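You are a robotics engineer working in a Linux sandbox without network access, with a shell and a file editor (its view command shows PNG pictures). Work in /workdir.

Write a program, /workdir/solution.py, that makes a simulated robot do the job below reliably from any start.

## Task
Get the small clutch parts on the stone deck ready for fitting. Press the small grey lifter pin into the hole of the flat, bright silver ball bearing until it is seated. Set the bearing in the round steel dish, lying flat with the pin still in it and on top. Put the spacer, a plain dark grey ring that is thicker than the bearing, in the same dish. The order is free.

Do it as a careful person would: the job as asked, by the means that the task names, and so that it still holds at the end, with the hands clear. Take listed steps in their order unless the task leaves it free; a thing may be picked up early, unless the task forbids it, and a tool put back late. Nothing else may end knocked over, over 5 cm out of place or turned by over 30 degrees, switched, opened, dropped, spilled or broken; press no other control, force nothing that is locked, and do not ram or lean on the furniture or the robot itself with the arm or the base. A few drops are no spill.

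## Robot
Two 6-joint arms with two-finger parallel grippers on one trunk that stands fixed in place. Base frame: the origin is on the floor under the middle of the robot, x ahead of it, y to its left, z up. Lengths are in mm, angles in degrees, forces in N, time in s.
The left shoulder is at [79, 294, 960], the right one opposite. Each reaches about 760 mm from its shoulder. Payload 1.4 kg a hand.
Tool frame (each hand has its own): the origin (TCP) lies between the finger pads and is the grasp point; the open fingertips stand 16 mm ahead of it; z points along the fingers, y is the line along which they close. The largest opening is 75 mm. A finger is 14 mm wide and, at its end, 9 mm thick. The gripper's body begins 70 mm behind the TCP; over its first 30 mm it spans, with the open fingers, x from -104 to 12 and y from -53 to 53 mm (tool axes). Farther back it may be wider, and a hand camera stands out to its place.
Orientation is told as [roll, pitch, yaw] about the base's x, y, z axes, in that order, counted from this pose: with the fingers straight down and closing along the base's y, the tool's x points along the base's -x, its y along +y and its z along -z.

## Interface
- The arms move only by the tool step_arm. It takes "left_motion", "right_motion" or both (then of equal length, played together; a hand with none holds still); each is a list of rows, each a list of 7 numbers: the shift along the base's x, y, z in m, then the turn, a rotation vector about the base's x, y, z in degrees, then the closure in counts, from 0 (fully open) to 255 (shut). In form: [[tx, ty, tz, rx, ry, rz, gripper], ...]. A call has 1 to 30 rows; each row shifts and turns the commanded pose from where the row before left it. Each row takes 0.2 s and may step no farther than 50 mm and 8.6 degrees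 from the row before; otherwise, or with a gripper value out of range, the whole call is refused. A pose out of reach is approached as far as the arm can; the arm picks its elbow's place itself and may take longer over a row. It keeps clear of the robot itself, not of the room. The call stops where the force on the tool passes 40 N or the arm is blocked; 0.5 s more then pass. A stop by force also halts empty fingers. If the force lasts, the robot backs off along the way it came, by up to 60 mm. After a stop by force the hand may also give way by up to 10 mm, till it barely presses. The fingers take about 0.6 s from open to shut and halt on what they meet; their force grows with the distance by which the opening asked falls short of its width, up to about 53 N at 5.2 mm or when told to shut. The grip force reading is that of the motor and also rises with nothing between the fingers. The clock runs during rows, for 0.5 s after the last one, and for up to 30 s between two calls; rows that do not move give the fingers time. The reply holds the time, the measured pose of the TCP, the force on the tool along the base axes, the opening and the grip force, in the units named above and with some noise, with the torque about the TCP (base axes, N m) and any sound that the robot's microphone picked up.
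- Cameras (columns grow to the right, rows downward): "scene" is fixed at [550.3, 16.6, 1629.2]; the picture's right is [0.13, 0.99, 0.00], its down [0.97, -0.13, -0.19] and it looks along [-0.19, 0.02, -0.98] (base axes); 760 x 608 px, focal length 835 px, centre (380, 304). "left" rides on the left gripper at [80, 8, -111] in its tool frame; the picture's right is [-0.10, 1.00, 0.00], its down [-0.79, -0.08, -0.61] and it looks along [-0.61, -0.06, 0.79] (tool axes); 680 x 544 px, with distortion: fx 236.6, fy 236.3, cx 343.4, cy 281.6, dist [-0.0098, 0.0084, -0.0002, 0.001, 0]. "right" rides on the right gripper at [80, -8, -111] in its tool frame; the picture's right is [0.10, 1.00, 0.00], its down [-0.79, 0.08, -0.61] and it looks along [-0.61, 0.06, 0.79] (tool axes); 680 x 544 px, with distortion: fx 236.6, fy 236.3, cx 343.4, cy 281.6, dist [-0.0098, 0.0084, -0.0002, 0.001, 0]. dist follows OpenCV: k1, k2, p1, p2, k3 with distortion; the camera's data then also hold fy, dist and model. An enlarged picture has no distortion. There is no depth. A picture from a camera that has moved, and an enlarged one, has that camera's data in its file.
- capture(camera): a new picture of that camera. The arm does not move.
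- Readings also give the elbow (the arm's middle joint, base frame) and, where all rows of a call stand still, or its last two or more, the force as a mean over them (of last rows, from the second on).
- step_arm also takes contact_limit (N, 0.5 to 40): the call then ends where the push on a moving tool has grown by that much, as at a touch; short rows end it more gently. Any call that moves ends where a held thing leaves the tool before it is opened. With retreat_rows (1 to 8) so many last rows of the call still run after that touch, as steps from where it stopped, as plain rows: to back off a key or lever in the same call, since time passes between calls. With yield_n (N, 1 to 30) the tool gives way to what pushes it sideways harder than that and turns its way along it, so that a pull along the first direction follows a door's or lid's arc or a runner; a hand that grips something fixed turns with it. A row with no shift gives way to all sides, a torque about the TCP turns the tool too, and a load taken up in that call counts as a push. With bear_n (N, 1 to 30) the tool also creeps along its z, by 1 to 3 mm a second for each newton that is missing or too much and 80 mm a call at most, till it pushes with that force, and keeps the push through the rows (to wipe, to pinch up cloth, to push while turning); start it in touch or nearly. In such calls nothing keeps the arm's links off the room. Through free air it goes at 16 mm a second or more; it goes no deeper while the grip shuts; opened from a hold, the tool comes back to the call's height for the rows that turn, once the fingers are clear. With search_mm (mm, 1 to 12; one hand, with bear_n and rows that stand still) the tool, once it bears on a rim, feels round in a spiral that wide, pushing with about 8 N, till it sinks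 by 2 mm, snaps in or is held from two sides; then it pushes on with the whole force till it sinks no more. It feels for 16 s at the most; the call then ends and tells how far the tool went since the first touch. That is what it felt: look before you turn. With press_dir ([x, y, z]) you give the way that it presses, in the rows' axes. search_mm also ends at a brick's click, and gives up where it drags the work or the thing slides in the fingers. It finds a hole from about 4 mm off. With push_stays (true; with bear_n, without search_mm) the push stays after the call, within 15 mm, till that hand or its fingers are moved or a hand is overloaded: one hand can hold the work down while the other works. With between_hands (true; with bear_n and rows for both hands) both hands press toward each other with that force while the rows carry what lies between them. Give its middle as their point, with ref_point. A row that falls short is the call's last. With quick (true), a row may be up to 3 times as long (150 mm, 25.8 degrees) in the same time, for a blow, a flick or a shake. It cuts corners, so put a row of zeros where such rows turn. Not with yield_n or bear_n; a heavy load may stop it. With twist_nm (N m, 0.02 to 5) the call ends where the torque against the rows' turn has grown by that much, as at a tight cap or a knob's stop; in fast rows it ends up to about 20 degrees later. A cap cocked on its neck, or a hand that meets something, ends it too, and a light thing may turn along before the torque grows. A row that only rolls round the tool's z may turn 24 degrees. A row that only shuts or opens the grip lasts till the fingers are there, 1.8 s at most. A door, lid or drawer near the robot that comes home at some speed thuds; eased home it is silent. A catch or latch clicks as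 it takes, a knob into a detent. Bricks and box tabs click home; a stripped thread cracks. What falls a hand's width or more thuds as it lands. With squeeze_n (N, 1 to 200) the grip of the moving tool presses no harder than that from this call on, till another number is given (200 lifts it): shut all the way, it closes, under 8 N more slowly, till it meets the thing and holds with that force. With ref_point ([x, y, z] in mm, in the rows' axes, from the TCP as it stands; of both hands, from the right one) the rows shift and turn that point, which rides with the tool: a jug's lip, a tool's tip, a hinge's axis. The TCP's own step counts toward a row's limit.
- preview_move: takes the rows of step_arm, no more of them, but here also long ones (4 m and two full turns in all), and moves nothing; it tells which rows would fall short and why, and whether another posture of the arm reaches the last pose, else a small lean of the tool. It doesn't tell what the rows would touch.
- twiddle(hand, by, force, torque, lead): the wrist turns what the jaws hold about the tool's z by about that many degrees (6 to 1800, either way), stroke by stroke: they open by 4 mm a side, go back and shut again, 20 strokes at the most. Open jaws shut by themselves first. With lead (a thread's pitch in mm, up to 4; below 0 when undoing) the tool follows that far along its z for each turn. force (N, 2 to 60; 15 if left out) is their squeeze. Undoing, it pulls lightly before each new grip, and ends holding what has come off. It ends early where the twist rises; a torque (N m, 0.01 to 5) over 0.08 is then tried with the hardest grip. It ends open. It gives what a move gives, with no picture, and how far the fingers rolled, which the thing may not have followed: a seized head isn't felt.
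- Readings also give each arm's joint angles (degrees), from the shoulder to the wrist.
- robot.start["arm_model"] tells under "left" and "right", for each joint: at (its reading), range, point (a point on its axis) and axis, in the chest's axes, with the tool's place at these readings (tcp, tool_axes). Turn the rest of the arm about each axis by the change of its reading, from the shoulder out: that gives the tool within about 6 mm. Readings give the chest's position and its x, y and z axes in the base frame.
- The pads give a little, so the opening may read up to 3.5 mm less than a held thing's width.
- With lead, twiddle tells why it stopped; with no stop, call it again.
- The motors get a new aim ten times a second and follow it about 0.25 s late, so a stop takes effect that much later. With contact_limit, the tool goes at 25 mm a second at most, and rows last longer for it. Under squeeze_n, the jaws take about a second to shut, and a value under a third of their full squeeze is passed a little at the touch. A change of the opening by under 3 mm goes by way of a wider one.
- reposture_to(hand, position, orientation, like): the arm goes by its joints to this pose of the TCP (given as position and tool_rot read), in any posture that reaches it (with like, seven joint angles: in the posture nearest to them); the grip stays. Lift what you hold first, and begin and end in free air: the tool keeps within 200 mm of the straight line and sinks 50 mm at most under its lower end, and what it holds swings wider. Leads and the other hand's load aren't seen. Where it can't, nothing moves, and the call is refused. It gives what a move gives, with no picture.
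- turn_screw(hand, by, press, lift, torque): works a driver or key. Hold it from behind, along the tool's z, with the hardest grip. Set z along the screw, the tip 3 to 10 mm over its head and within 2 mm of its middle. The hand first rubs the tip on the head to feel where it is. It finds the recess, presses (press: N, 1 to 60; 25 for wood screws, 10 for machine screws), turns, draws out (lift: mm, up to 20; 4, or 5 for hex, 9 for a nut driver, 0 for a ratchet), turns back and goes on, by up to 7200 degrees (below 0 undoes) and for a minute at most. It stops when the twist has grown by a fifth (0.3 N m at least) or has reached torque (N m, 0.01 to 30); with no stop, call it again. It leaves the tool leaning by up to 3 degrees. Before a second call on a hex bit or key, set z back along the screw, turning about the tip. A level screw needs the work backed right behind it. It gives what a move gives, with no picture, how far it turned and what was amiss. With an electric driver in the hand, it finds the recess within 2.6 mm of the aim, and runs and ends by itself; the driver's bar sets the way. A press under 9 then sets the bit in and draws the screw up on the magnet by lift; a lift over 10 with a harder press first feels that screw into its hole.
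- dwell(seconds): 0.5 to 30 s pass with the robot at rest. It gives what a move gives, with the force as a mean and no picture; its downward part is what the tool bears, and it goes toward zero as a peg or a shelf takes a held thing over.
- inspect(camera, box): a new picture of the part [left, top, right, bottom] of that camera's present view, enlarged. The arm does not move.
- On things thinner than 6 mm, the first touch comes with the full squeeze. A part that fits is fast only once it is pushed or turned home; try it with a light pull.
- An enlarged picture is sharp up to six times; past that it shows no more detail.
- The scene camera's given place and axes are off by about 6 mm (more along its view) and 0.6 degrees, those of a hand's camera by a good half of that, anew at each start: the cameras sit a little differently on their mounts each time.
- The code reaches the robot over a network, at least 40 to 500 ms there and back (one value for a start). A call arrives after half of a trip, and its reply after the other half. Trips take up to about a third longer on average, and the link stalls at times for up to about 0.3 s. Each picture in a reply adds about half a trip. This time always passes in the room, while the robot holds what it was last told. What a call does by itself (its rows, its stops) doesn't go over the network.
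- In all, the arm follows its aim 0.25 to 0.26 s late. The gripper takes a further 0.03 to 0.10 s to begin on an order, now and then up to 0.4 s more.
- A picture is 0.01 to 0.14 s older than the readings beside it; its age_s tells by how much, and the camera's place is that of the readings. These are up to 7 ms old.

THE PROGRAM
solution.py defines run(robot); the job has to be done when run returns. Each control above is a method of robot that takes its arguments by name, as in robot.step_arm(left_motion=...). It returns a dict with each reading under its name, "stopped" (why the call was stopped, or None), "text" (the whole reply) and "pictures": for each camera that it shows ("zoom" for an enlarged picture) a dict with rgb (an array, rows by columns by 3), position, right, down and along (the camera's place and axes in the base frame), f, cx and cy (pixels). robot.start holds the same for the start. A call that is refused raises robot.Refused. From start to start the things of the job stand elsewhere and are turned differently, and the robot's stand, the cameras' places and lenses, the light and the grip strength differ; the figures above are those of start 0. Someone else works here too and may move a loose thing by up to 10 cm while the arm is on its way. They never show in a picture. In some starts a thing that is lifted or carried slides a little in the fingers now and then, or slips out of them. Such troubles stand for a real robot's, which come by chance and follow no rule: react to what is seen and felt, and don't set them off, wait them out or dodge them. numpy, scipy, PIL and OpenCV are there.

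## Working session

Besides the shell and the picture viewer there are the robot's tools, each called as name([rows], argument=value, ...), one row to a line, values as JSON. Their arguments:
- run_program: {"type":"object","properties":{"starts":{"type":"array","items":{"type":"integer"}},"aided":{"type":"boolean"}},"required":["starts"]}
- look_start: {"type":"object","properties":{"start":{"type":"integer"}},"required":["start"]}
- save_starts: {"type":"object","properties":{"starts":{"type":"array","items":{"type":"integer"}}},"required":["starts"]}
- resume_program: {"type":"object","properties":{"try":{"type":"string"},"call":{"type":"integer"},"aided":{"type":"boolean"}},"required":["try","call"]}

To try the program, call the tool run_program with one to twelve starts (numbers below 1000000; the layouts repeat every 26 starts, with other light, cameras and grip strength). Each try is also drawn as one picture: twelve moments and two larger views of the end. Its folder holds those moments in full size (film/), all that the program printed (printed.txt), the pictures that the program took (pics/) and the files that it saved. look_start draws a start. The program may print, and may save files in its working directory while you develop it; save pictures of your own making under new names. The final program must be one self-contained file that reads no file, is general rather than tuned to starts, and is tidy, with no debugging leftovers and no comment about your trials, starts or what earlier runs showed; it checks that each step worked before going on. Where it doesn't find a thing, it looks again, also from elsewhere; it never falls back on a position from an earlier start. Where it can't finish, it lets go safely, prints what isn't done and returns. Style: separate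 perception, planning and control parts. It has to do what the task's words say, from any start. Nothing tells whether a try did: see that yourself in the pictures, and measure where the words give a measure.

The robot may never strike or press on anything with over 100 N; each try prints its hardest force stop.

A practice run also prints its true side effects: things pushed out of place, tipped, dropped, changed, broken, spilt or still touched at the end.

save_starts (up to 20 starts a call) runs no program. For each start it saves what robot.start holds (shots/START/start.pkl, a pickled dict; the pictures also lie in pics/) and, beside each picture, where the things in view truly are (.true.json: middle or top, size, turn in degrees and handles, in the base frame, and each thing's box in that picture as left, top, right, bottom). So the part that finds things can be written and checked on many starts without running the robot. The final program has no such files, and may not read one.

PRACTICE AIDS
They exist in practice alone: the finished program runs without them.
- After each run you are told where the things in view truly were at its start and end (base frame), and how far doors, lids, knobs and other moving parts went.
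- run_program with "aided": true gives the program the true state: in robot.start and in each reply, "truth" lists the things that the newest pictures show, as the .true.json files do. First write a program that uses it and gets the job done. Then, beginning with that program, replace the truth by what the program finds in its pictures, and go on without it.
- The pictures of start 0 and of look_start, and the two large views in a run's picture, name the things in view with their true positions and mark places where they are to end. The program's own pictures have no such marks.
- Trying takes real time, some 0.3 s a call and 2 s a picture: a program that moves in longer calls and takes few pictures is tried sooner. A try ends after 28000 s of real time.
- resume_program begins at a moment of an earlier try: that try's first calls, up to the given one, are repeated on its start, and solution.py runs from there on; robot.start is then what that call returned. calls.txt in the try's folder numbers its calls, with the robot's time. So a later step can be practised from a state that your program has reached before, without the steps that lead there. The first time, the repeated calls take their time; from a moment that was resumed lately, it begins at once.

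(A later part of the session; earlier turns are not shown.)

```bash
        room, arms, pin, seat_in(resting(BEARING, spot)), onto=BEARING))
    route = first_of(direct, best_route(room, arms, bearing, goals))
    if route is None:
        raise Trouble("the pin or the bearing is out of reach")
    if route is direct:
        return worker.fit_pin(direct)
    worker.take(route.arm, bearing, route.pick)
    worker.put_down(route.arm, route.put)


def next_step(worker):
    things = worker.things
    if not in_dish(things[SPACER].middle, things[DISH]):
        move_to_dish(worker, things[SPACER])
    elif FITTED in things:
        move_to_dish(worker, things[FITTED])
    else:
        join_pin_and_bearing(worker)


def run(robot):
    worker = Worker(robot)
    worker.get_ready()
    for _ in range(12):
        try:
            worker.survey()
            if not still_to_do(worker):
                print("Done: the bearing with its pin, and the spacer, are in the dish.")
                return
            next_step(worker)
        except Trouble as trouble:
            print("Trouble: %s." % trouble)
            worker.let_go()
    print("Not done: %s." % "; ".join(still_to_do(worker)))
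E
cat > debug.py <<'E'


# ---- development logging
import pickle, time, functools
np.set_printoptions(precision=1,suppress=True,linewidth=200)
LOG=[]; LAST={}
def keep(tag,v,extra=None): LOG.append((tag,v.pose,v.focal,v.centre,v.distortion,cv2.imencode('.jpg',v.rgb.astype(np.uint8),[cv2.IMWRITE_JPEG_QUALITY,97])[1].ravel(),extra))
def short(x):
    if isinstance(x,Thing): return f"<{x.shape.name[:14]} {x.foot} t{x.tilt:.0f} s{x.share:.2f}>"
    if isinstance(x,Arm): return x.hand
    if isinstance(x,Shape): return x.name
    if isinstance(x,Choice): return f"[c{x.cost:.0f} {x.spot} h{x.heading:.0f} l{x.lean}]"
    if isinstance(x,Route): return f"R(c{x.cost:.0f} {x.arm.hand} {short(x.pick)} {short(x.put)})"
    if isinstance(x,np.ndarray): return str(x[:3,3]) if x.shape==(4,4) else str(x) if x.size<7 else '.'
    if isinstance(x,(int,float,str,bool,np.bool_,np.floating)) or x is None: return f"{x:.1f}" if isinstance(x,float) else str(x)
    return '.'
def now(): return f"{LAST.get('t',0):6.1f}"
def trace(owner,name,before=False,after=None):
    f=owner[name] if isinstance(owner,dict) else getattr(owner,name)
    def g(*a,**k):
        s=' '.join(t for t in map(short,a) if t!='.')
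        if before: print(now(),name,s,flush=True)
        r=f(*a,**k)
        if not before or after: print(now(),'  ',name,'' if before else s,'->',short(r),after(r,*a) if after else '',flush=True)
        return r
    if isinstance(owner,dict): owner[name]=g
    else: setattr(owner,name,g)
def patch():
    G=globals()
    rd=Arm.read
    def read(self,reply):
        rd(self,reply); LAST['t']=reply['t']
        for l in reply.get('text','').split('\n'):
            if l.startswith(('heard','stopped')) or 'reach' in l or 'first touch' in l: print(now(),'    !!',self.hand,l)
    Arm.read=read
    for n in ('wide','close_up'):
        def mk(f):
            def g(self,*a):
                v=f(self,*a); LAST['view']=v; LAST['n']=LAST.get('n',0)+1; return v
            return g
        setattr(Eye,n,mk(getattr(Eye,n)))
    rec=G['recognise']
    def recognise(view,place):
        r=rec(view,place); keep('recognise',view,(place,r and (r.shape.name,r.pose,r.share))); return r
    G['recognise']=recognise
    bo=Finder.best_of
    def best_of(self,guesses,slack,level_only=True,fitted=3):
        r=bo(self,guesses,slack,level_only,fitted)
        if not level_only: print(now(),'      held',r.shape.name,'d',difference(r.pose,guesses[len(guesses)//2].pose),f'lean {lean_for(r):.1f} s{r.share:.2f}'); keep('held',self.view,(r.shape.name,r.pose,r.share))
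        return r
    Finder.best_of=best_of
    cp=DeckMap.camera_pose
    def camera_pose(self,view,rough):
        r=cp(self,view,rough); print(now(),'      fix',None if r is None else difference(r,view.pose),f'z {view.eye[2]-DECK:.0f} front {self.front:.0f}')
        if r is None: keep('nofix',view)
        return r
    DeckMap.camera_pose=camera_pose
    def after_see(r,w,arm,thing,within): keep('see',LAST['view'],(thing.shape.name,thing.pose,within,r and (r.pose,r.share))); return f'#{len(LOG)-1}'
    trace(G,'recognise',after=lambda r,*a:f'#{len(LOG)-1}'); trace(G,'find_dish')
    for n in ('survey','take','deliver','put_down','fit_pin','let_go','find_again','stand_up','drag'):
        if hasattr(Worker,n): trace(Worker,n,True)
    trace(Worker,'see',after=after_see); trace(Worker,'line_up',after=lambda r,w,arm,h:f"off {apply(arm.pose,arm.held.foot)-w.things[BEARING].foot}")
    trace(Worker,'press_home'); trace(Arm,'calibrate_mount'); trace(Room,'lift_for')
    trace(Arm,'press',after=lambda r,arm,f:f"foot {apply(arm.pose,arm.held.foot)} F {arm.reply.get(arm.hand+'_mean force')}")
    ot=Arm.open_to
    def open_to(self,gap):
        ot(self,gap); print(now(),'      open_to',self.hand,round(gap),'gap',self.gap,'at',self.pose[:3,3],'corner z %.1f'%(min(apply(self.pose,[x,0,15.7])[2] for x in(-6.5,6.5))-DECK))
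    Arm.open_to=open_to
    lw=Worker.lower
    def lower(self,arm,put):
        h=arm.held; print(now(),'   lower',short(put)); lw(self,arm,put)
    Worker.lower=lower
patch()
_run=run
def run(robot):
    t0=time.time()
    try: _run(robot)
    finally:
        pickle.dump(LOG,open('log.pkl','wb')); print('pictures',LAST.get('n'),'real',round(time.time()-t0))
E
cat > mk.sh <<'E'
cat src/p*.py "$@" > solution.py; python3 -c "import solution"
E
sh mk.sh debug.py
```

```text
(no output)
```

run_program(starts=[0,1], aided=true)

```text
start 0: the program ran to its end; ended at 739 s after 314 calls; force stops 0; side effects: none; picture: runs/015_start0/film.png
truly, at the start (base frame, mm): clutch release bearing middle [460.0, -123.0, 724.0], turned -48.0 degrees; steel parts dish middle [523.0, 166.0, 741.0], turned -120.0 degrees; spacer ring middle [566.0, 5.0, 727.0], turned -31.0 degrees; clutch lifter pin middle [540.0, -130.0, 731.0], turned -90.0 degrees
truly, at the end (base frame, mm): clutch release bearing middle [460.0, -123.0, 724.0], turned -48.0 degrees; steel parts dish middle [523.0, 166.0, 741.0], turned -120.0 degrees; spacer ring middle [457.0, 63.0, 727.0], turned -31.0 degrees; clutch lifter pin middle [540.0, -130.0, 731.0], turned -90.0 degrees; rag middle [490.0, -689.0, 727.0]; oil bottle middle [782.0, 248.0, 748.0], turned 2.0 degrees; driver chuck middle [544.0, -780.0, 870.0], turned to 0.0 degrees (shut 0.0, open 360.0); driver trigger middle [518.0, -824.0, 831.0], slid to -0.0 (shut 0.0, open 7.0); clutch cover middle [870.0, -22.0, 781.0], turned -82.0 degrees; cordless driver middle [510.0, -837.0, 808.0], turned 59.0 degrees
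truly, parts that move: driver chuck turns from 0 (shut) to 360 (open) degrees: 0 at the start, 0 to 0 on the way, 0 at the end; driver trigger slides from 0 (shut) to 7 (open) mm: -0 at the start, -0 to -0 on the way, -0 at the end
1  720. ] t0 s0.87> #71
 640.6    recognise [468.  63. 720.] -> <spacer [466.1  63.8 720.2] t0 s0.94> #72
 640.6    recognise [ 552. -132.  720.] -> <pin [ 550.1 -129.9  720. ] t0 s0.61> #73
 640.6 take left <spacer [466.1  63.8 720.2] t0 s0.94> [c0 [466.1  63.8 720.2] h-30 l22]
 651.9       open_to left 47 gap 47.2 at [297.1 497.5 947. ] corner z 210.1
 661.3       fix [-1.7 -0.8 -1.1 -0.1 -0.3  0.3] z 150 front 432
 661.3    see left <spacer [466.1  63.8 720.2] t0 s0.94> 10 -> <spacer [465.7  63.9 720.5] t0 s0.88> #74
 669.7       fix [ 2.1  2.   1.3  0.1  0.3 -0.1] z 112 front 432
 669.7    see left <spacer [465.7  63.9 720.5] t0 s0.88> 5 -> <spacer [466.   64.4 720.5] t0 s0.89> #75
 683.2    see left <spacer [466.   64.4 720.5] t0 s0.89> 5 -> <spacer [467.1  64.9 720.6] t0 s0.90> #76
 685.7       open_to left 0 gap 25.1 at [464.   65.4 741.1] corner z 4.1
 687.4       open_to left 0 gap 25.1 at [464.   65.4 741.2] corner z 4.2
Trouble: the fingers did not close on the spacer as they should.
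 687.4 let_go 
 689.3       open_to left 41 gap 40.7 at [465.1  65.5 741.5] corner z 4.5
 689.3 survey 
 699.2    find_dish  -> <dish [532. 166. 720.] t0 s0.75> 
 699.2    recognise [ 472. -126.  720.] -> <bearing [ 470.1 -123.1  720. ] t0 s0.86> #77
 699.2    recognise [468.  62. 720.] -> <spacer [466.   63.  720.2] t0 s0.93> #78
 699.2    recognise [ 552. -132.  720.] -> <pin [ 550.1 -129.9  720. ] t0 s0.60> #79
 699.2 take left <spacer [466.   63.  720.2] t0 s0.93> [c0 [466.   63.  720.2] h-30 l22]
 709.7       open_to left 47 gap 46.9 at [296.3 496.1 948.7] corner z 211.8
 719.2       fix [-1.6 -1.7 -0.7 -0.1 -0.2  0.1] z 150 front 432
 719.2    see left <spacer [466.   63.  720.2] t0 s0.93> 10 -> <spacer [465.6  63.2 720.7] t0 s0.88> #80
 727.7       fix [ 0.7  1.2  0.6  0.1  0.1 -0. ] z 113 front 432
 727.7    see left <spacer [465.6  63.2 720.7] t0 s0.88> 5 -> <spacer [465.6  63.5 720.7] t0 s0.89> #81
 732.4    see left <spacer [465.6  63.5 720.7] t0 s0.89> 5 -> <spacer [465.4  63.3 720.6] t0 s0.92> #82
 734.9       open_to left 0 gap 24.7 at [462.3  65.9 739.1] corner z 2.1
 736.6       open_to left 0 gap 24.7 at [462.3  65.9 739.1] corner z 2.1
Trouble: the fingers did not close on the spacer as they should.
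 736.6 let_go 
 738.4       open_to left 41 gap 40.7 at [462.5  66.  739. ] corner z 2.0
Not done: the spacer is not in the dish; the pin is not seated in the bearing; the bearing does not lie flat in the dish with the pin on top.
pictures 123 real 962

start 1: the program ran to its end; ended at 876 s after 359 calls; force stops 0; side effects: none; picture: runs/015_start1/film.png
truly, at the start (base frame, mm): clutch release bearing middle [543.0, 22.0, 724.0], turned 73.0 degrees; steel parts dish middle [574.0, 180.0, 741.0], turned 59.0 degrees; spacer ring middle [641.0, -33.0, 727.0], turned 41.0 degrees; clutch lifter pin middle [540.0, -180.0, 731.0], turned -90.0 degrees
truly, at the end (base frame, mm): clutch release bearing middle [543.0, 22.0, 724.0], turned 73.0 degrees; steel parts dish middle [574.0, 180.0, 741.0], turned 59.0 degrees; spacer ring middle [639.0, -37.0, 727.0], turned 29.0 degrees; clutch lifter pin middle [540.0, -180.0, 731.0], turned -90.0 degrees; clutch cover middle [870.0, -72.0, 781.0], turned -82.0 degrees; oil bottle middle [782.0, 198.0, 748.0], turned 2.0 degrees; oil dipstick middle [868.0, -151.0, 827.0], turned -82.0 degrees; rag middle [490.0, -739.0, 727.0]; driver chuck middle [544.0, -830.0, 870.0], turned to 0.0 degrees (shut 0.0, open 360.0); low stool middle [764.0, -425.0, 800.0], turned -90.0 degrees
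truly, parts that move: driver chuck turns from 0 (shut) to 360 (open) degrees: 0 at the start, 0 to 0 on the way, 0 at the end
 719.9] t0 s0.93> 10 -> <spacer [634.8 -42.5 719.7] t0 s0.90> #80
 773.1       fix [ 0.8 -0.3  0.2 -0.1 -0.1 -0.1] z 54 front 416
 773.1    see left <spacer [634.8 -42.5 719.7] t0 s0.90> 5 -> <spacer [634.9 -42.6 719.6] t0 s0.82> #81
 780.2    see left <spacer [634.9 -42.6 719.6] t0 s0.82> 5 -> <spacer [636.1 -42.2 720.3] t0 s0.80> #82
 783.2    see left <spacer [636.1 -42.2 720.3] t0 s0.80> 5 -> <spacer [637.1 -41.1 720.8] t0 s0.79> #83
 790.5    see left <spacer [637.1 -41.1 720.8] t0 s0.79> 5 -> <spacer [636.8 -40.7 720.5] t0 s0.80> #84
 793.2       open_to left 0 gap 24.6 at [630.2 -37.4 738.6] corner z 3.0
 795.0       open_to left 0 gap 24.6 at [630.3 -37.3 738.7] corner z 3.0
Trouble: the fingers did not close on the spacer as they should.
 795.0 let_go 
 797.0       open_to left 41 gap 41.0 at [630.1 -37.3 738.4] corner z 2.7
 797.0 survey 
 808.4    find_dish  -> <dish [569. 173. 720.] t0 s0.74> 
 808.4    recognise [539.  16. 720.] -> <bearing [538.4  16.4 720. ] t0 s0.71> #85
 808.4    recognise [ 770. -106.  720.] -> None #86
 808.4    recognise [ 537. -187.  720.] -> <pin [ 534.8 -185.2  720. ] t0 s0.65> #87
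 808.4    recognise [638. -44. 720.] -> <spacer [634.  -42.4 719.9] t0 s0.91> #88
 808.4 take left <spacer [634.  -42.4 719.9] t0 s0.91> [c0 [634.  -42.4 719.9] h-31 l46]
 825.0       open_to left 47 gap 47.1 at [296.9 495.3 946.5] corner z 209.5
 836.7       fix [-1.2 -0.8 -0.   0.   0.1  0.1] z 93 front 416
 836.7    see left <spacer [634.  -42.4 719.9] t0 s0.91> 10 -> <spacer [634.5 -43.  719.7] t0 s0.90> #89
 845.0       fix [ 0.3  0.4 -0.   0.   0.  -0.1] z 53 front 416
 845.0    see left <spacer [634.5 -43.  719.7] t0 s0.90> 5 -> <spacer [634.7 -43.  719.6] t0 s0.81> #90
 858.3    see left <spacer [634.7 -43.  719.6] t0 s0.81> 5 -> <spacer [636.7 -44.4 720.1] t0 s0.76> #91
 861.2    see left <spacer [636.7 -44.4 720.1] t0 s0.76> 5 -> <spacer [635.  -42.1 719.6] t0 s0.80> #92
 868.5    see left <spacer [635.  -42.1 719.6] t0 s0.80> 5 -> <spacer [635.5 -41.6 719.8] t0 s0.80> #93
 871.3       open_to left 0 gap 24.8 at [627.3 -37.  739.2] corner z 3.6
 873.1       open_to left 0 gap 24.8 at [627.4 -37.  739.1] corner z 3.5
Trouble: the fingers did not close on the spacer as they should.
 873.1 let_go 
 875.5       open_to left 41 gap 41.0 at [627.3 -37.4 739.6] corner z 4.0
Not done: the spacer is not in the dish; the pin is not seated in the bearing; the bearing does not lie flat in the dish with the pin on top.
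pictures 135 real 1082
```

```bash
cd /workdir; head -70 runs/015_start0/printed.txt
```

```text
  10.3       open_to left 50 gap 50.2 at [298.8 499.6 949.4] corner z 212.4
  19.7    calibrate_mount left -> True 
  19.7       fix [ 5.5 -4.2 -1.5  1.2 -5.3 -3. ] z 212 front 432
  24.8       open_to right 50 gap 49.9 at [ 297.4 -498.4  948.4] corner z 211.5
  41.6    calibrate_mount right -> True 
  41.6       fix [14.3 -4.5  2.9 -3.6  1.9  2.5] z 208 front 432
  41.6 survey 
  51.1    find_dish  -> <dish [532. 166. 720.] t0 s0.75> 
  51.1    recognise [ 472. -126.  720.] -> <bearing [ 470.1 -123.1  720. ] t0 s0.86> #0
  51.1    recognise [ 553. -131.  720.] -> <pin [ 550.1 -129.9  720. ] t0 s0.61> #1
  51.1    recognise [371.   2. 720.] -> None #2
  51.1    recognise [573.   7. 720.] -> <spacer [575.6   5.3 720.2] t0 s0.94> #3
  51.1 take left <spacer [575.6   5.3 720.2] t0 s0.94> [c0 [575.6   5.3 720.2] h-30 l30]
  67.0       open_to left 47 gap 46.8 at [293.3 497.8 948.9] corner z 212.0
  77.5       fix [-0.3  1.7 -0.7  0.2 -0.  -0.1] z 132 front 432
  77.5    see left <spacer [575.6   5.3 720.2] t0 s0.94> 10 -> <spacer [575.2   5.5 720.5] t0 s0.88> #4
  87.5       fix [ 1.2  1.6 -0.1 -0.1  0.   0.1] z 95 front 432
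  87.5    see left <spacer [575.2   5.5 720.5] t0 s0.88> 5 -> None #5
Trouble: the spacer is not where it was.
  87.5 let_go 
  87.5 survey 
 100.2    find_dish  -> <dish [532. 166. 720.] t0 s0.75> 
 100.2    recognise [ 472. -126.  720.] -> <bearing [ 470.1 -123.1  720. ] t0 s0.87> #6
 100.2    recognise [ 553. -131.  720.] -> <pin [ 550.1 -129.9  720. ] t0 s0.62> #7
 100.2    recognise [499.  53. 720.] -> <spacer [496.5  53.1 720.1] t0 s0.86> #8
 100.2 take right <spacer [496.5  53.1 720.1] t0 s0.86> [c0 [496.5  53.1 720.1] h39 l34]
 114.6       open_to right 47 gap 47.1 at [ 299.9 -500.2  947. ] corner z 210.1
 125.7       fix [-1.  -1.1 -0.1  0.   0.2  0.1] z 123 front 432
 125.7    see right <spacer [496.5  53.1 720.1] t0 s0.86> 10 -> <spacer [496.4  53.1 720.5] t0 s0.87> #9
 131.8       fix [-0.2  0.8 -0.   0.1  0.   0.2] z 84 front 432
 131.8    see right <spacer [496.4  53.1 720.5] t0 s0.87> 5 -> <spacer [496.1  52.8 720.2] t0 s0.86> #10
 144.7    see right <spacer [496.1  52.8 720.2] t0 s0.86> 5 -> <spacer [496.7  52.6 720.9] t0 s0.82> #11
 147.3       open_to right 0 gap 28.4 at [492.3  49.6 740.4] corner z 3.8
 149.2       open_to right 0 gap 28.4 at [492.2  49.5 740.4] corner z 3.8
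 149.2    see right <spacer [496.7  52.6 720.9] t0 s0.82> 5 -> <spacer [496.3  53.  721. ] t0 s0.79> #12
 149.2 deliver right
 149.2    lift_for [492.2  49.5 745.4] [516.2 141.4 745.4] <spacer [ 6.4  0.1 19.1] t146 s0.79> -> 50 
 156.1       fix [-0.8 -1.5 -1.  -0.4 -0.1 -0.2] z 119 front 432
 156.1    find_dish  -> <dish [533. 166. 720.] t0 s0.48> 
 156.1    lower [c22 [520.  145.2 726. ] h44 lNone]
 156.1       held spacer d [ 0.  0.  0.  0.  0. -0.] lean 33.8 s0.71
Trouble: the spacer does not come down on its place.
 173.4 let_go 
 173.4 put_down right [c0 [460.  60. 720.] h42 lNone]
 173.4    lift_for [521.4 146.1 739.4] [456.1  56.4 739.4] <spacer [ 6.4  0.2 19.1] t146 s0.71> -> 58 
 179.1       fix [-0.9  1.  -1.4  0.2  0.1  0.2] z 122 front 432
 179.1    lower [c0 [460.  60. 720.] h42 lNone]
 179.1       held spacer d [-0.1  0.   0.  -0.  -0.   0. ] lean 33.8 s0.70
 193.7       open_to right 44 gap 44.0 at [455.6  55.7 738.3] corner z 1.6
 196.8 survey 
 205.3    find_dish  -> <dish [532. 166. 720.] t0 s0.75> 
 205.3    recognise [ 472. -126.  720.] -> <bearing [ 470.1 -123.1  720. ] t0 s0.85> #15
 205.3    recognise [371.   2. 720.] -> None #16
 205.3    recognise [ 553. -131.  720.] -> <pin [ 550.1 -129.9  720. ] t0 s0.60> #17
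 205.3    recognise [463.  58. 720.] -> <spacer [460.9  58.3 720.2] t0 s0.94> #18
 205.3 take left <spacer [460.9  58.3 720.2] t0 s0.94> [c0 [460.9  58.3 720.2] h-31 l22]
 224.4       open_to left 47 gap 46.8 at [299.1 499.8 948.4] corner z 211.4
 234.1       fix [-0.4 -3.4  0.1 -0.1 -0.2 -0.1] z 151 front 432
 234.1    see left <spacer [460.9  58.3 720.2] t0 s0.94> 10 -> <spacer [460.7  58.2 720.5] t0 s0.89> #19
 240.7       fix [-0.6  0.1  0.9  0.1 -0.   0.1] z 113 front 432
 240.7    see left <spacer [460.7  58.2 720.5] t0 s0.89> 5 -> <spacer [460.3  58.6 720.7] t0 s0.90> #20
 247.7    see left <spacer [460.3  58.6 720.7] t0 s0.90> 5 -> <spacer [459.9  57.9 720.6] t0 s0.93> #21
 250.2       open_to left 0 gap 24.9 at [458.9  60.3 741.1] corner z 4.1
 251.9       open_to left 0 gap 24.9 at [458.9  60.3 741.1] corner z 4.1
Trouble: the fingers did not close on the spacer as they should.
 251.9 let_go 
 253.7       open_to left 41 gap 41.1 at [459.   60.4 741.1] corner z 4.1
 253.7 survey 
 264.0    find_dish  -> <dish [532. 166. 720.] t0 s0.76> 
 264.0    recognise [ 472. -126.  720.] -> <bearing [ 470.1 -123.1  720. ] t0 s0.86> #22
```

```bash
cd /workdir && wc -l src/*.py debug.py mk.sh && cat src/p0_geom.py src/p1_view.py
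```

```text
   94 src/p0_geom.py
  174 src/p1_view.py
  267 src/p2_shapes.py
  104 src/p3_scene.py
   67 src/p4_kin.py
  246 src/p5_plan.py
  147 src/p6_arm.py
  383 src/p7_job.py
   79 debug.py
    1 mk.sh
 1562 total
import copy
from dataclasses import dataclass, replace

import cv2
import numpy as np
from scipy.optimize import least_squares
from scipy.spatial.transform import Rotation

DECK = 720.0
UP = np.array([0.0, 0.0, 1.0])
FINGERS_DOWN = np.diag([-1.0, 1.0, -1.0])


class Trouble(Exception):
    """A step did not work out; the text tells how."""


# ======================================================================================
# Geometry
# ======================================================================================

def unit(v):
    return v / np.linalg.norm(v, axis=-1, keepdims=True)


def turn(vector):
    """Rotation matrix of a rotation vector in degrees."""
    x, y, z = np.radians(vector)
    angle = np.sqrt(x * x + y * y + z * z)
    if angle < 1e-12:
        return np.eye(3)
    cross = np.array([[0, -z, y], [z, 0, -x], [-y, x, 0]]) / angle
    return np.eye(3) + np.sin(angle) * cross + (1 - np.cos(angle)) * cross @ cross


def turn_vector(matrix):
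    return Rotation.from_matrix(matrix).as_rotvec(degrees=True)


def frame(position, axes=None):
    pose = np.eye(4)
    pose[:3, 3] = position
    if axes is not None:
        pose[:3, :3] = axes
    return pose


def inverse(pose):
    return frame(-pose[:3, 3] @ pose[:3, :3], pose[:3, :3].T)


def apply(pose, points):
    return np.asarray(points, float) @ pose[:3, :3].T + pose[:3, 3]


def nudged(pose, step):
    """The pose shifted by step[:3] and turned about its own origin by step[3:]."""
    return frame(pose[:3, 3] + step[:3], turn(step[3:]) @ pose[:3, :3])


def difference(goal, pose):
    """The step by which pose is nudged into goal."""
    return np.r_[goal[:3, 3] - pose[:3, 3], turn_vector(goal[:3, :3] @ pose[:3, :3].T)]


def angle_between(a, b):
    return np.degrees(np.arccos(np.clip(unit(a) @ unit(b), -1, 1)))


def level(heading):
    """Horizontal unit vector at that many degrees from the base's x."""
    return np.array([np.cos(np.radians(heading)), np.sin(np.radians(heading)), 0.0])


def heading_of(vector):
    return np.degrees(np.arctan2(vector[1], vector[0]))


def on_deck(point, height=0.0):
    return np.array([point[0], point[1], DECK + height])


def apart(a, b):
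    """Distance of two points as seen from above."""
    return float(np.hypot(a[0] - b[0], a[1] - b[1]))



def raised(pose, height):
    return frame(pose[:3, 3] + height * UP, pose[:3, :3])


def heading_gap(a, b):
    return abs((a - b + 180) % 360 - 180)

# ======================================================================================
# Perception: pictures, and the deck's grain as a map
# ======================================================================================

class View:
    """A picture with its lens and its camera's pose (axes: right, down, along)."""

    def __init__(self, picture):
        axes = np.array([picture["right"], picture["down"], picture["along"]]).T
        self.pose = frame(picture["position"], Rotation.from_matrix(axes).as_matrix())
        self.focal = np.array([picture["f"], picture.get("fy", picture["f"])])
        self.centre = np.array([picture["cx"], picture["cy"]]) - 0.5
        self.distortion = picture.get("dist")
        self.rgb = np.asarray(picture["rgb"], np.float32)
        self.shade = blur(np.log(self.rgb + 12), 0.8)
        self.size = np.array(self.rgb.shape[1::-1])

    @property
    def eye(self):
        return self.pose[:3, 3]

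    def seen_from(self, pose):
        other = copy.copy(self)
        other.pose = pose
        return other

    def pixels(self, points):
        local = (points - self.eye) @ self.pose[:3, :3]
        flat = np.clip(local[..., :2] / np.maximum(local[..., 2:], 1e-3), -3, 3)
        if self.distortion is not None:
            k1, k2, p1, p2, k3 = self.distortion[:5]
            x, y = flat[..., 0], flat[..., 1]
            r2 = x * x + y * y
            radial = 1 + r2 * (k1 + r2 * (k2 + r2 * k3))
            flat = np.stack([x * radial + 2 * p1 * x * y + p2 * (r2 + 2 * x * x),
                             y * radial + 2 * p2 * x * y + p1 * (r2 + 2 * y * y)], -1)
        return flat * self.focal + self.centre

    def shows(self, pixels, margin=2):
        return np.all((pixels >= margin) & (pixels < self.size - 1 - margin), axis=-1)

    def point_at(self, pixel, height):
        """Where a pixel's ray meets the level plane at that height (undistorted views)."""
        ray = self.pose[:3, :3] @ np.r_[(pixel - self.centre) / self.focal, 1]
        return self.eye + ray * (height - self.eye[2]) / ray[2]

    def scale_at(self, point):
        """Pixels per millimetre."""
        return self.focal[0] / max((point - self.eye) @ self.pose[:3, 2], 1.0)


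def sample(image, pixels):
    pixels = pixels.astype(np.float32)
    return cv2.remap(image, pixels[..., 0], pixels[..., 1], cv2.INTER_LINEAR,
                     borderMode=cv2.BORDER_REPLICATE)


def blur(image, sigma):
    return cv2.GaussianBlur(image, (0, 0), sigma)


def peak_offset(before, peak, after):
    """Where a parabola through three samples has its top, from the middle one."""
    return np.clip(0.5 * (before - after) / np.minimum(before - 2 * peak + after, -1e-9), -1, 1)


class Eye:
    """A camera at its present pose, and the pictures that it can take from there."""

    def __init__(self, robot, camera, pose=None):
        self.robot, self.camera = robot, camera
        self.lens = View(robot.start["pictures"][camera])
        if pose is not None:
            self.lens = self.lens.seen_from(pose)

    def wide(self):
        picture = self.robot.capture(camera=self.camera)["pictures"][self.camera]
        return View(picture).seen_from(self.lens.pose)

    def close_up(self, point, span):
        """An enlarged picture of so many mm round a point."""
        size = self.lens.size
        width = np.clip(span * self.lens.scale_at(point), size[0] / 6, size[0])
        half = width / 2 * size / size[0]
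        middle = np.clip(self.lens.pixels(point), half, size - half)
        box = np.r_[middle - half, middle + half].round().tolist()
        picture = self.robot.inspect(camera=self.camera, box=box)["pictures"]["zoom"]
        return View(picture).seen_from(self.lens.pose)


GRID_CORNER, GRID_SHAPE = np.array([300, -520]), np.array([560, 1040])
GRID = np.dstack([*(np.indices(GRID_SHAPE) + GRID_CORNER[:, None, None]),
                  np.full(GRID_SHAPE, DECK)])


def from_above(view, height=0.0, cells=GRID):
    """The picture laid on a level plane, 1 mm a cell, and where it is sharp enough there."""
    points = cells + height * UP
    pixels = view.pixels(points)
    blurring = ((points - view.eye) ** 2).sum(axis=2) / view.focal[0]
    sharp = blurring < 3.0 * (view.eye[2] - DECK - height)
    return sample(view.rgb, pixels), view.shows(pixels) & sharp


class DeckMap:
    """The deck from straight above, made from a scene picture.

    Its frame is the one in which the job is planned. A hand camera finds its own pose in
    it by the stone's grain, which makes up for the errors of the arm's readings.
    """

    def __init__(self, scene):
        self.front = np.inf    # the least x at which both cameras agreed on stone
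        self.update(scene)

    def update(self, scene):
        colour, self.known = from_above(scene)
        self.grain = self.grain_of(colour)

    @staticmethod
    def grain_of(colour):
        shade = np.log(colour.mean(axis=2) + 5)
        return np.clip(blur(shade, 1.5) - blur(shade, 6), -0.04, 0.04)

    def matches(self, view, half, reach):
        """Deck points as the view's pose puts them, and where the map has the same grain."""
        middle = (view.eye[:2] + 120 * unit(view.pose[:2, 2]) - GRID_CORNER).astype(int)
        low, high = np.maximum(middle - 260, 0), np.minimum(middle + 260, GRID_SHAPE)
        window = np.s_[low[0]:high[0], low[1]:high[1]]
        cells, mapped = GRID[window], self.grain[window]
        colour, usable = from_above(view, cells=cells)
        grain, usable = self.grain_of(colour), usable & self.known[window]
        seen, found = [], []
        wide = half + reach
        for i in range(wide, cells.shape[0] - wide, half):
            for j in range(wide, cells.shape[1] - wide, half):
                patch = np.s_[i - half:i + half + 1, j - half:j + half + 1]
                if not usable[patch].all():
                    continue
                fit = cv2.matchTemplate(mapped[i - wide:i + wide + 1, j - wide:j + wide + 1],
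                                        grain[patch], cv2.TM_CCOEFF_NORMED)
                a, b = np.unravel_index(fit.argmax(), fit.shape)
                if fit[a, b] > 0.55 and 0 < a < 2 * reach and 0 < b < 2 * reach:
                    shift = [a - reach + peak_offset(*fit[a - 1:a + 2, b]),
                             b - reach + peak_offset(*fit[a, b - 1:b + 2]), 0]
                    seen.append(cells[i, j])
                    found.append(cells[i, j] + shift)
        return np.array(seen), np.array(found)

    def camera_pose(self, view, rough):
        """The true pose of a hand camera, or None. With rough, view.pose may be far off."""
        for half, reach in ((22, 45), (20, 10), (16, 4))[0 if rough else 1:]:
            seen, found = self.matches(view, half, reach)
            if len(seen) < 12:
                return None
            _, agree = cv2.findHomography(seen[:, :2], found[:, :2], cv2.RANSAC, 0.5 + reach / 15)
            if agree is None or agree.sum() < 12:
                return None
            agree = agree.ravel() > 0
            rays, found = seen[agree] - view.eye, found[agree]

            def misses(step):
                eye, turned = view.eye + step[:3], rays @ turn(step[3:]).T
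                return (eye + turned * (DECK - eye[2]) / turned[:, 2:] - found)[:, :2].ravel()

            solved = least_squares(misses, np.zeros(6), loss="soft_l1", f_scale=0.3)
            view = view.seen_from(nudged(view.pose, solved.x))
        spread = np.linalg.svd(found - found.mean(axis=0))[1][1] / np.sqrt(len(found))
        if len(found) < 25 or spread < 18 or np.median(np.abs(solved.fun)) > 0.4:
            return None
        self.front = min(self.front, np.sort(found[:, 0])[3])
        return view.pose
```

```bash
cd /workdir && cat src/p2_shapes.py src/p3_scene.py
```

```text
# ======================================================================================
# Perception: the parts and the fingers, found by their edges
# ======================================================================================

@dataclass(frozen=True)
class Shape:
    """A turned part, standing on its foot with its axis along z."""

    name: str
    solids: tuple         # cylinders (radius, bottom, top) that hide what is behind them
    rims: tuple           # circular edges (radius, height)
    grip: tuple = ()      # where it is held when it stands: (radius, the fingertips' height)
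    waist: float = 0.0    # the height of its widest part, where it is held when it lies
    tilts: tuple = ()     # the angles at which it comes to rest when it has fallen over

    @property
    def radius(self):
        return max(radius for radius, _ in self.rims)

    @property
    def height(self):
        return max(height for _, height in self.rims)

    def span_at(self, tilt):
        """The heights of its lowest and highest points over the middle of its foot."""
        radii, heights = np.maximum(self.rims, 0).T
        middles, slants = heights * np.cos(np.radians(tilt)), radii * np.sin(np.radians(tilt))
        return (middles - slants).min(), (middles + slants).max()

    def hides(self, points, eye):
        """Which points lie behind the part; all in the part's own frame."""
        rays = eye - points
        a = np.maximum((rays[:, :2] ** 2).sum(axis=1), 1e-9)
        b = (points[:, :2] * rays[:, :2]).sum(axis=1)
        rise = np.where(np.abs(rays[:, 2]) < 1e-6, 1e-6, rays[:, 2])
        hidden = np.zeros(len(points), bool)
        for radius, bottom, top in self.solids:
            root = b * b - a * ((points[:, :2] ** 2).sum(axis=1) - (radius - 0.15) ** 2)
            half = np.sqrt(np.maximum(root, 0))
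            slab = np.sort([(bottom + 0.15 - points[:, 2]) / rise,
                            (top - 0.15 - points[:, 2]) / rise], axis=0)
            enter = np.maximum.reduce([(-b - half) / a, slab[0], np.zeros(len(points))])
            hidden |= (root > 0) & (np.minimum((half - b) / a, slab[1]) > enter)
        return hidden

    def outline(self, eye):
        """Points on the edges that show from eye, and the edges' directions there."""
        spacing = 1.0
        points, along = [], []
        for radius, height in self.rims:
            a = np.linspace(0, 2 * np.pi, int(2 * np.pi * radius / spacing), endpoint=False)
            points.append(np.c_[radius * np.cos(a), radius * np.sin(a), np.full(len(a), height)])
            along.append(np.c_[-np.sin(a), np.cos(a), np.zeros(len(a))])
        off_axis = np.hypot(eye[0], eye[1])
        step = spacing * np.linalg.norm(eye) / max(off_axis, 1e-3)
        for radius, bottom, top in self.solids:
            heights = np.arange(bottom + 0.5 + step / 2, top - 0.5, step)
            for side in (-1, 1) if off_axis > 2 * radius else ():
                graze = level(heading_of(eye) + side * np.degrees(np.arccos(radius / off_axis)))
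                points.append(radius * graze + heights[:, None] * UP)
                along.append(np.tile(UP, (len(heights), 1)))
        points, along = np.vstack(points), np.vstack(along)
        shown = ~self.hides(points, eye)
        return points[shown], along[shown]


PIN = Shape("pin", ((5.9, 0, 7), (9.4, 7, 9.5), (3.95, 9.5, 20.8)),
            ((5.5, -0.2), (5.9, 6.6), (9.4, 6.9), (9.4, 9.5), (3.95, 10.4), (3.9, 20.9), (2.8, 22)),
            grip=(3.95, 12.0), waist=8.5, tilts=(62, 78, 97, 117))
BEARING = Shape("bearing", ((13.9, 0, 7.2),),
                ((13.7, -0.2), (13.9, 7.4), (11.4, 7.35), (8.5, 7.35), (6.2, 7.35)),
                grip=(14, 1.8), waist=4.0, tilts=(90,))
FITTED = Shape("bearing with the pin", ((13.9, 0, 7.2), (9.4, 7.2, 10.5), (3.95, 10.5, 21.8)),
               ((13.7, -0.2), (13.9, 7.4), (11.4, 7.35), (9.4, 7.9), (9.4, 10.5), (3.95, 11.4),
                (3.9, 21.9), (2.8, 23)),
               grip=(3.95, 13.0), waist=4.0, tilts=(90, 124))
SPACER = Shape("spacer", ((14.9, 0, 13.2),),
               ((14.6, -0.3), (14.9, 13.4), (14.3, 14), (9.0, 14), (8.35, 13.4)),
               grip=(15, 4.0), waist=7.0, tilts=(90,))
DISH = Shape("dish", (), ((74.5, 41.3), (63.5, 10.0)))
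DISH_FLOOR = 6.0


@dataclass
class Thing:
    """A part at its pose, and the share of its edges that a picture bore out."""

    shape: Shape
    pose: np.ndarray
    share: float = 0.0

    @property
    def axis(self):
        return self.pose[:3, 2]

    @property
    def tilt(self):
        return angle_between(self.axis, UP)

    @property
    def stands(self):
        return self.tilt < 15

    @property
    def foot(self):
        return self.pose[:3, 3]

    @property
    def middle(self):
        return self.foot + self.axis * self.shape.height / 2

    @property
    def bottom(self):
        return self.foot[2] + self.shape.span_at(self.tilt)[0]

    @property
    def top(self):
        return self.foot[2] + self.shape.span_at(self.tilt)[1]

    def moved_by(self, pose):
        return Thing(self.shape, pose @ self.pose, self.share)


def resting(shape, point, tilt=0, heading=0):
    """A thing whose middle is over a point of the surface on which it rests."""
    axes = turn([0, 0, heading]) @ turn([0, tilt, 0])
    foot = point - axes[:, 2] * [1, 1, 0] * shape.height / 2
    return Thing(shape, frame(foot - (shape.span_at(tilt)[0] if tilt else 0) * UP, axes))


def edge_pixels(view, pose, points, along):
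    """Where edge points of a thing at that pose fall in the picture, and the edges' normals."""
    pixels = view.pixels(apply(pose, points))
    ahead = unit(view.pixels(apply(pose, points + 0.05 * along)) - pixels + 1e-9)
    return pixels, np.c_[-ahead[:, 1], ahead[:, 0]]


def nearest_edges(shade, pixels, normals, reach):
    """For each pixel: how far along its normal a clear edge lies, and that edge's contrast."""
    steps = np.arange(-reach - 1.5, reach + 1.6, 0.5)
    line = pixels[:, None] + steps[:, None] * normals[:, None]
    sideways = normals[:, None, ::-1] * [1, -1]
    profile = sum(sample(shade, line + k * sideways) for k in (-1.5, 0, 1.5)) / 3
    slope = np.linalg.norm(profile[:, 2:] - profile[:, :-2], axis=2)
    middle, steps = slope[:, 1:-1], steps[2:-2]
    peaks = middle * (middle >= slope[:, :-2]) * (middle > slope[:, 2:])
    best = (np.minimum(peaks, 0.12) * np.exp(-(steps / reach) ** 2 * 1.5)).argmax(axis=1)
    rows = np.arange(len(pixels))
    fine = peak_offset(slope[rows, best], slope[rows, best + 1], slope[rows, best + 2])
    return steps[best] + 0.5 * fine, peaks[rows, best]


def fit_edges(view, outline, pose, slack):
    """Moves a thing until its edges lie on those of the picture.

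    outline(pose) gives the edges in the thing's frame. slack tells how far the pose may be
    off: along x, y, z in mm and about them in degrees. Returns the pose and the share of
    the edges that the picture bears out.
    """
    first, share = pose, 0.0
    scale = view.scale_at(pose[:3, 3])
    for reach in np.maximum(np.array([1.2, 0.8, 0.5, 0.35, 0.3]) * scale, 1.5):
        points, along = outline(pose)
        pixels, normals = edge_pixels(view, pose, points, along)
        inside = view.shows(pixels)
        if inside.sum() < 20:
            return first, 0.0
        points, pixels, normals = points[inside], pixels[inside], normals[inside]
        offsets, contrast = nearest_edges(view.shade, pixels, normals, reach)
        trust = np.clip((contrast - 0.015) / 0.04, 0, 1)
        slopes = np.column_stack([
            ((view.pixels(apply(nudged(pose, 0.01 * e), points)) - pixels) * normals).sum(axis=1)
            for e in np.eye(6)]) / 0.01
        prior = 1 / np.asarray(slack, float) ** 2
        step = np.zeros(6)
        for _ in range(5):
            misses = offsets - slopes @ step
            weights = trust / (1 + (misses / (0.4 * reach)) ** 2) ** 2 / 8
            step = np.linalg.solve(slopes.T @ (slopes * weights[:, None]) + np.diag(prior),
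                                   slopes.T @ (weights * offsets) + prior * difference(first, pose))
        pose = nudged(pose, step)
        near = np.abs(offsets - slopes @ step) < max(0.2 * scale, 0.8)
        share = float((trust * near).sum() / len(inside))
    return pose, share


def edge_field(shade):
    """A picture's edges as vectors at twice their angle, no longer than one."""
    dx, dy = (cv2.Scharr(shade, cv2.CV_32F, *order) / 32 for order in ((1, 0), (0, 1)))
    field = np.dstack([(dx * dx - dy * dy).sum(axis=2), (2 * dx * dy).sum(axis=2)])
    return field / (np.linalg.norm(field, axis=2, keepdims=True) + 0.06 ** 2)


def likeness(field, spots, normals):
    """For each cell, how well edges at these spots from it agree with the edge field."""
    spots = np.round(spots).astype(int)
    half = np.abs(spots).max() + 1
    stamp = np.zeros((2 * half + 1, 2 * half + 1, 2), np.float32)
    doubled = np.c_[normals[:, 0] ** 2 - normals[:, 1] ** 2, 2 * normals[:, 0] * normals[:, 1]]
    np.add.at(stamp, (spots[:, 1] + half, spots[:, 0] + half), doubled / len(spots))
    return sum(cv2.filter2D(field[..., k], -1, stamp[..., k], borderType=cv2.BORDER_CONSTANT)
               for k in (0, 1))


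class Finder:
    """Looks for outlines, up to size mm in radius, within so many mm of a point."""

    def __init__(self, view, point, within, size=20):
        self.view, self.scale = view, view.scale_at(point)
        self.shrink = min(1.0, 2 / self.scale)
        half = int((within + size) * self.scale * self.shrink)
        steps = np.arange(-half, half + 1) / self.shrink
        offsets = np.dstack(np.meshgrid(steps, steps))
        self.cells = view.pixels(point) + offsets
        self.beyond = np.linalg.norm(offsets, axis=2) > within * self.scale
        shade = sample(blur(view.shade, 0.3 / self.shrink), self.cells)
        self.field = edge_field(shade) * view.shows(self.cells)[..., None]

    def search(self, outline, pose, middle, level_only):
        """Shifts the pose, level or across the view, to the best match: (score, pose)."""
        pixels, normals = edge_pixels(self.view, pose, *outline(pose))
        origin = self.view.pixels(middle)
        score = likeness(self.field, (pixels - origin) * self.shrink, normals)
        score[self.beyond] = -1
        best = np.unravel_index(score.argmax(), score.shape)
        if level_only:
            shift = self.view.point_at(self.cells[best], middle[2]) - middle
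        else:
            shift = self.view.pose[:3, :2] @ (self.cells[best] - origin) / self.scale
        return float(score[best]), frame(shift) @ pose

    def best_of(self, guesses, slack, level_only=True, fitted=3):
        """The one of the guessed things that the picture bears out best, fitted to it."""
        def outline(shape):
            return lambda pose: shape.outline(apply(inverse(pose), self.view.eye))

        matches = [(*self.search(outline(guess.shape), guess.pose, guess.middle, level_only),
                    guess.shape) for guess in guesses]
        matches.sort(key=lambda match: -match[0])
        return max((Thing(shape, *fit_edges(self.view, outline(shape), pose, slack))
                    for _, pose, shape in matches[:fitted]), key=lambda thing: thing.share)


STANDING_SLACK = (5, 5, 0.7, 0.3, 0.3, 0.01)
LYING_SLACK = (5, 5, 0.7, 8, 8, 8)
HELD_SLACK = (1.5, 0.7, 1.5, 1, 4, 1)

FINGER_EDGE = np.array([[6.0, 1.2, 15.3], [6.0, 2.44, 15.2], [5.8, 3.0, 14.6],
                        [5.9, 7.6, -11.6], [6.2, 14.8, -29.5]])


def fingers_in(view, gap):
    """Where the open fingers show in a view posed in the tool's frame: (pose, share)."""
    points, along = [], []
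    for side in (-1, 1):
        corners = (FINGER_EDGE + [0, gap / 2, 0]) * [1, side, 1]
        for a, b, count in zip(corners, corners[1:], (4, 3, 25, 20)):
            points += [a + (b - a) * (i + 0.5) / count for i in range(count)]
            along += [unit(b - a)] * count

    def outline(_):
        return np.array(points), np.array(along)

    _, pose = Finder(view, np.zeros(3), 9, gap / 2 + 35).search(outline, np.eye(4), np.zeros(3), False)
    return fit_edges(view, outline, pose, (4, 4, 4, 0.35, 0.35, 0.35))


# ======================================================================================
# Perception: what lies where on the deck
# ======================================================================================

SURE = 0.5    # the share of a part's edges that has to show


def cell_of(point):
    """The column and row of a point in the pictures from above."""
    return tuple(int(v) for v in (point[:2] - GRID_CORNER)[::-1])


def steepness(colour, sigma):
    shade = blur(np.log(colour + 12), sigma)
    squares = sum(cv2.Scharr(shade, cv2.CV_32F, *order) ** 2 for order in ((1, 0), (0, 1)))
    return np.sqrt(squares.mean(axis=2)) / 32


def find_dish(view):
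    """The dish, by its two circles, or None."""
    angles = np.linspace(0, 2 * np.pi, 400)
    normals = np.c_[np.cos(angles), np.sin(angles)]
    score = 0
    for radius, height in DISH.rims:
        colour, sharp = from_above(view, height)
        field = edge_field(blur(np.log(colour + 12), 1.0)) * sharp[..., None]
        score = score + blur(likeness(field, radius * normals, normals), 1.0) / 2
    best = np.unravel_index(score.argmax(), score.shape)
    return Thing(DISH, frame(GRID[best]), score[best]) if score[best] > 0.25 else None


def in_dish(point, dish):
    return dish is not None and apart(point, dish.foot) < DISH.rims[1][0]


def surface_at(point, dish):
    """The point of the deck or of the dish's floor under a point."""
    return on_deck(point, DISH_FLOOR if in_dish(point, dish) else 0)


def traced(view, circles, thickness):
    """A mask, seen from above, of level circles (middle, radius) as the view shows them."""
    mask = np.zeros(GRID_SHAPE, np.uint8)
    for middle, radius in circles:
        stretch = (view.eye[2] - DECK) / (view.eye[2] - middle[2])
        centre = cell_of(view.eye + (middle - view.eye) * stretch)
        cv2.circle(mask, centre, int(radius * stretch), 1, thickness)
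    return mask > 0


def blobs_in(view, dish, count):
    """The places where something small stands out from the stone, the clearest first."""
    def disc(outer, inner=-1):
        distance = np.hypot(*np.mgrid[-outer:outer + 1, -outer:outer + 1])
        inside = ((distance <= outer) & (distance > inner)).astype(np.float32)
        return inside / inside.sum()

    colour, sharp = from_above(view)
    busy = np.clip((steepness(colour, 0.8) - 0.015) / 0.03, 0, 1) * sharp
    if dish is not None:
        busy[traced(view, [(dish.foot + h * UP, radius) for radius, h in DISH.rims], 11)] = 0
    score = cv2.filter2D(busy, -1, disc(13)) - cv2.filter2D(busy, -1, disc(30, 20))
    score[~sharp | (GRID[..., 0] < 350)] = 0
    places = []
    while len(places) < count and score.max() > 0.2:
        best = np.unravel_index(score.argmax(), score.shape)
        places.append(surface_at(GRID[best], dish))
        cv2.circle(score, cell_of(GRID[best]), 20, 0, -1)
    return places


def recognise(view, place):
    """The part that a close-up shows near a place, standing or fallen over, or None."""
    shapes = (FITTED, BEARING, SPACER, PIN)
    finder = Finder(view, place + 6 * UP, 16)
    found = {shape: finder.best_of([resting(shape, place)], STANDING_SLACK) for shape in shapes}
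    if max(thing.share for thing in found.values()) < SURE + 0.15:
        for shape in shapes:
            guesses = [resting(shape, place, tilt, heading) for tilt in shape.tilts
                       for heading in range(0, 360, 15)]
            found[shape] = max(found[shape], finder.best_of(guesses, LYING_SLACK, fitted=4),
                               key=lambda thing: thing.share)
    if found[FITTED].share > max(SURE, found[PIN].share - 0.15):
        del found[PIN]
    best = max(found.values(), key=lambda thing: thing.share)
    return best if best.share > SURE else None


def clutter_in(view, things):
    """For each cell of the deck, how far off the nearest large unknown thing shows."""
    colour, sharp = from_above(view)
    edges = (steepness(colour, 1.5) > 0.028) & sharp
    edges &= GRID[..., 0] > min(thing.foot[0] for thing in things)
    edges &= ~traced(view, [(on_deck(thing.middle, height), thing.shape.radius + 16)
                            for thing in things for height in (0, thing.top - DECK)], -1)
    free = np.ones(GRID_SHAPE, np.uint8)
    for contour in cv2.findContours(edges.astype(np.uint8), cv2.RETR_EXTERNAL,
                                    cv2.CHAIN_APPROX_SIMPLE)[0]:
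        short, long = sorted(cv2.minAreaRect(contour)[1])
        if short > 25 and long > 50:
            cv2.fillConvexPoly(free, cv2.convexHull(contour), 0)
    return cv2.distanceTransform(free, cv2.DIST_L2, 3)
```

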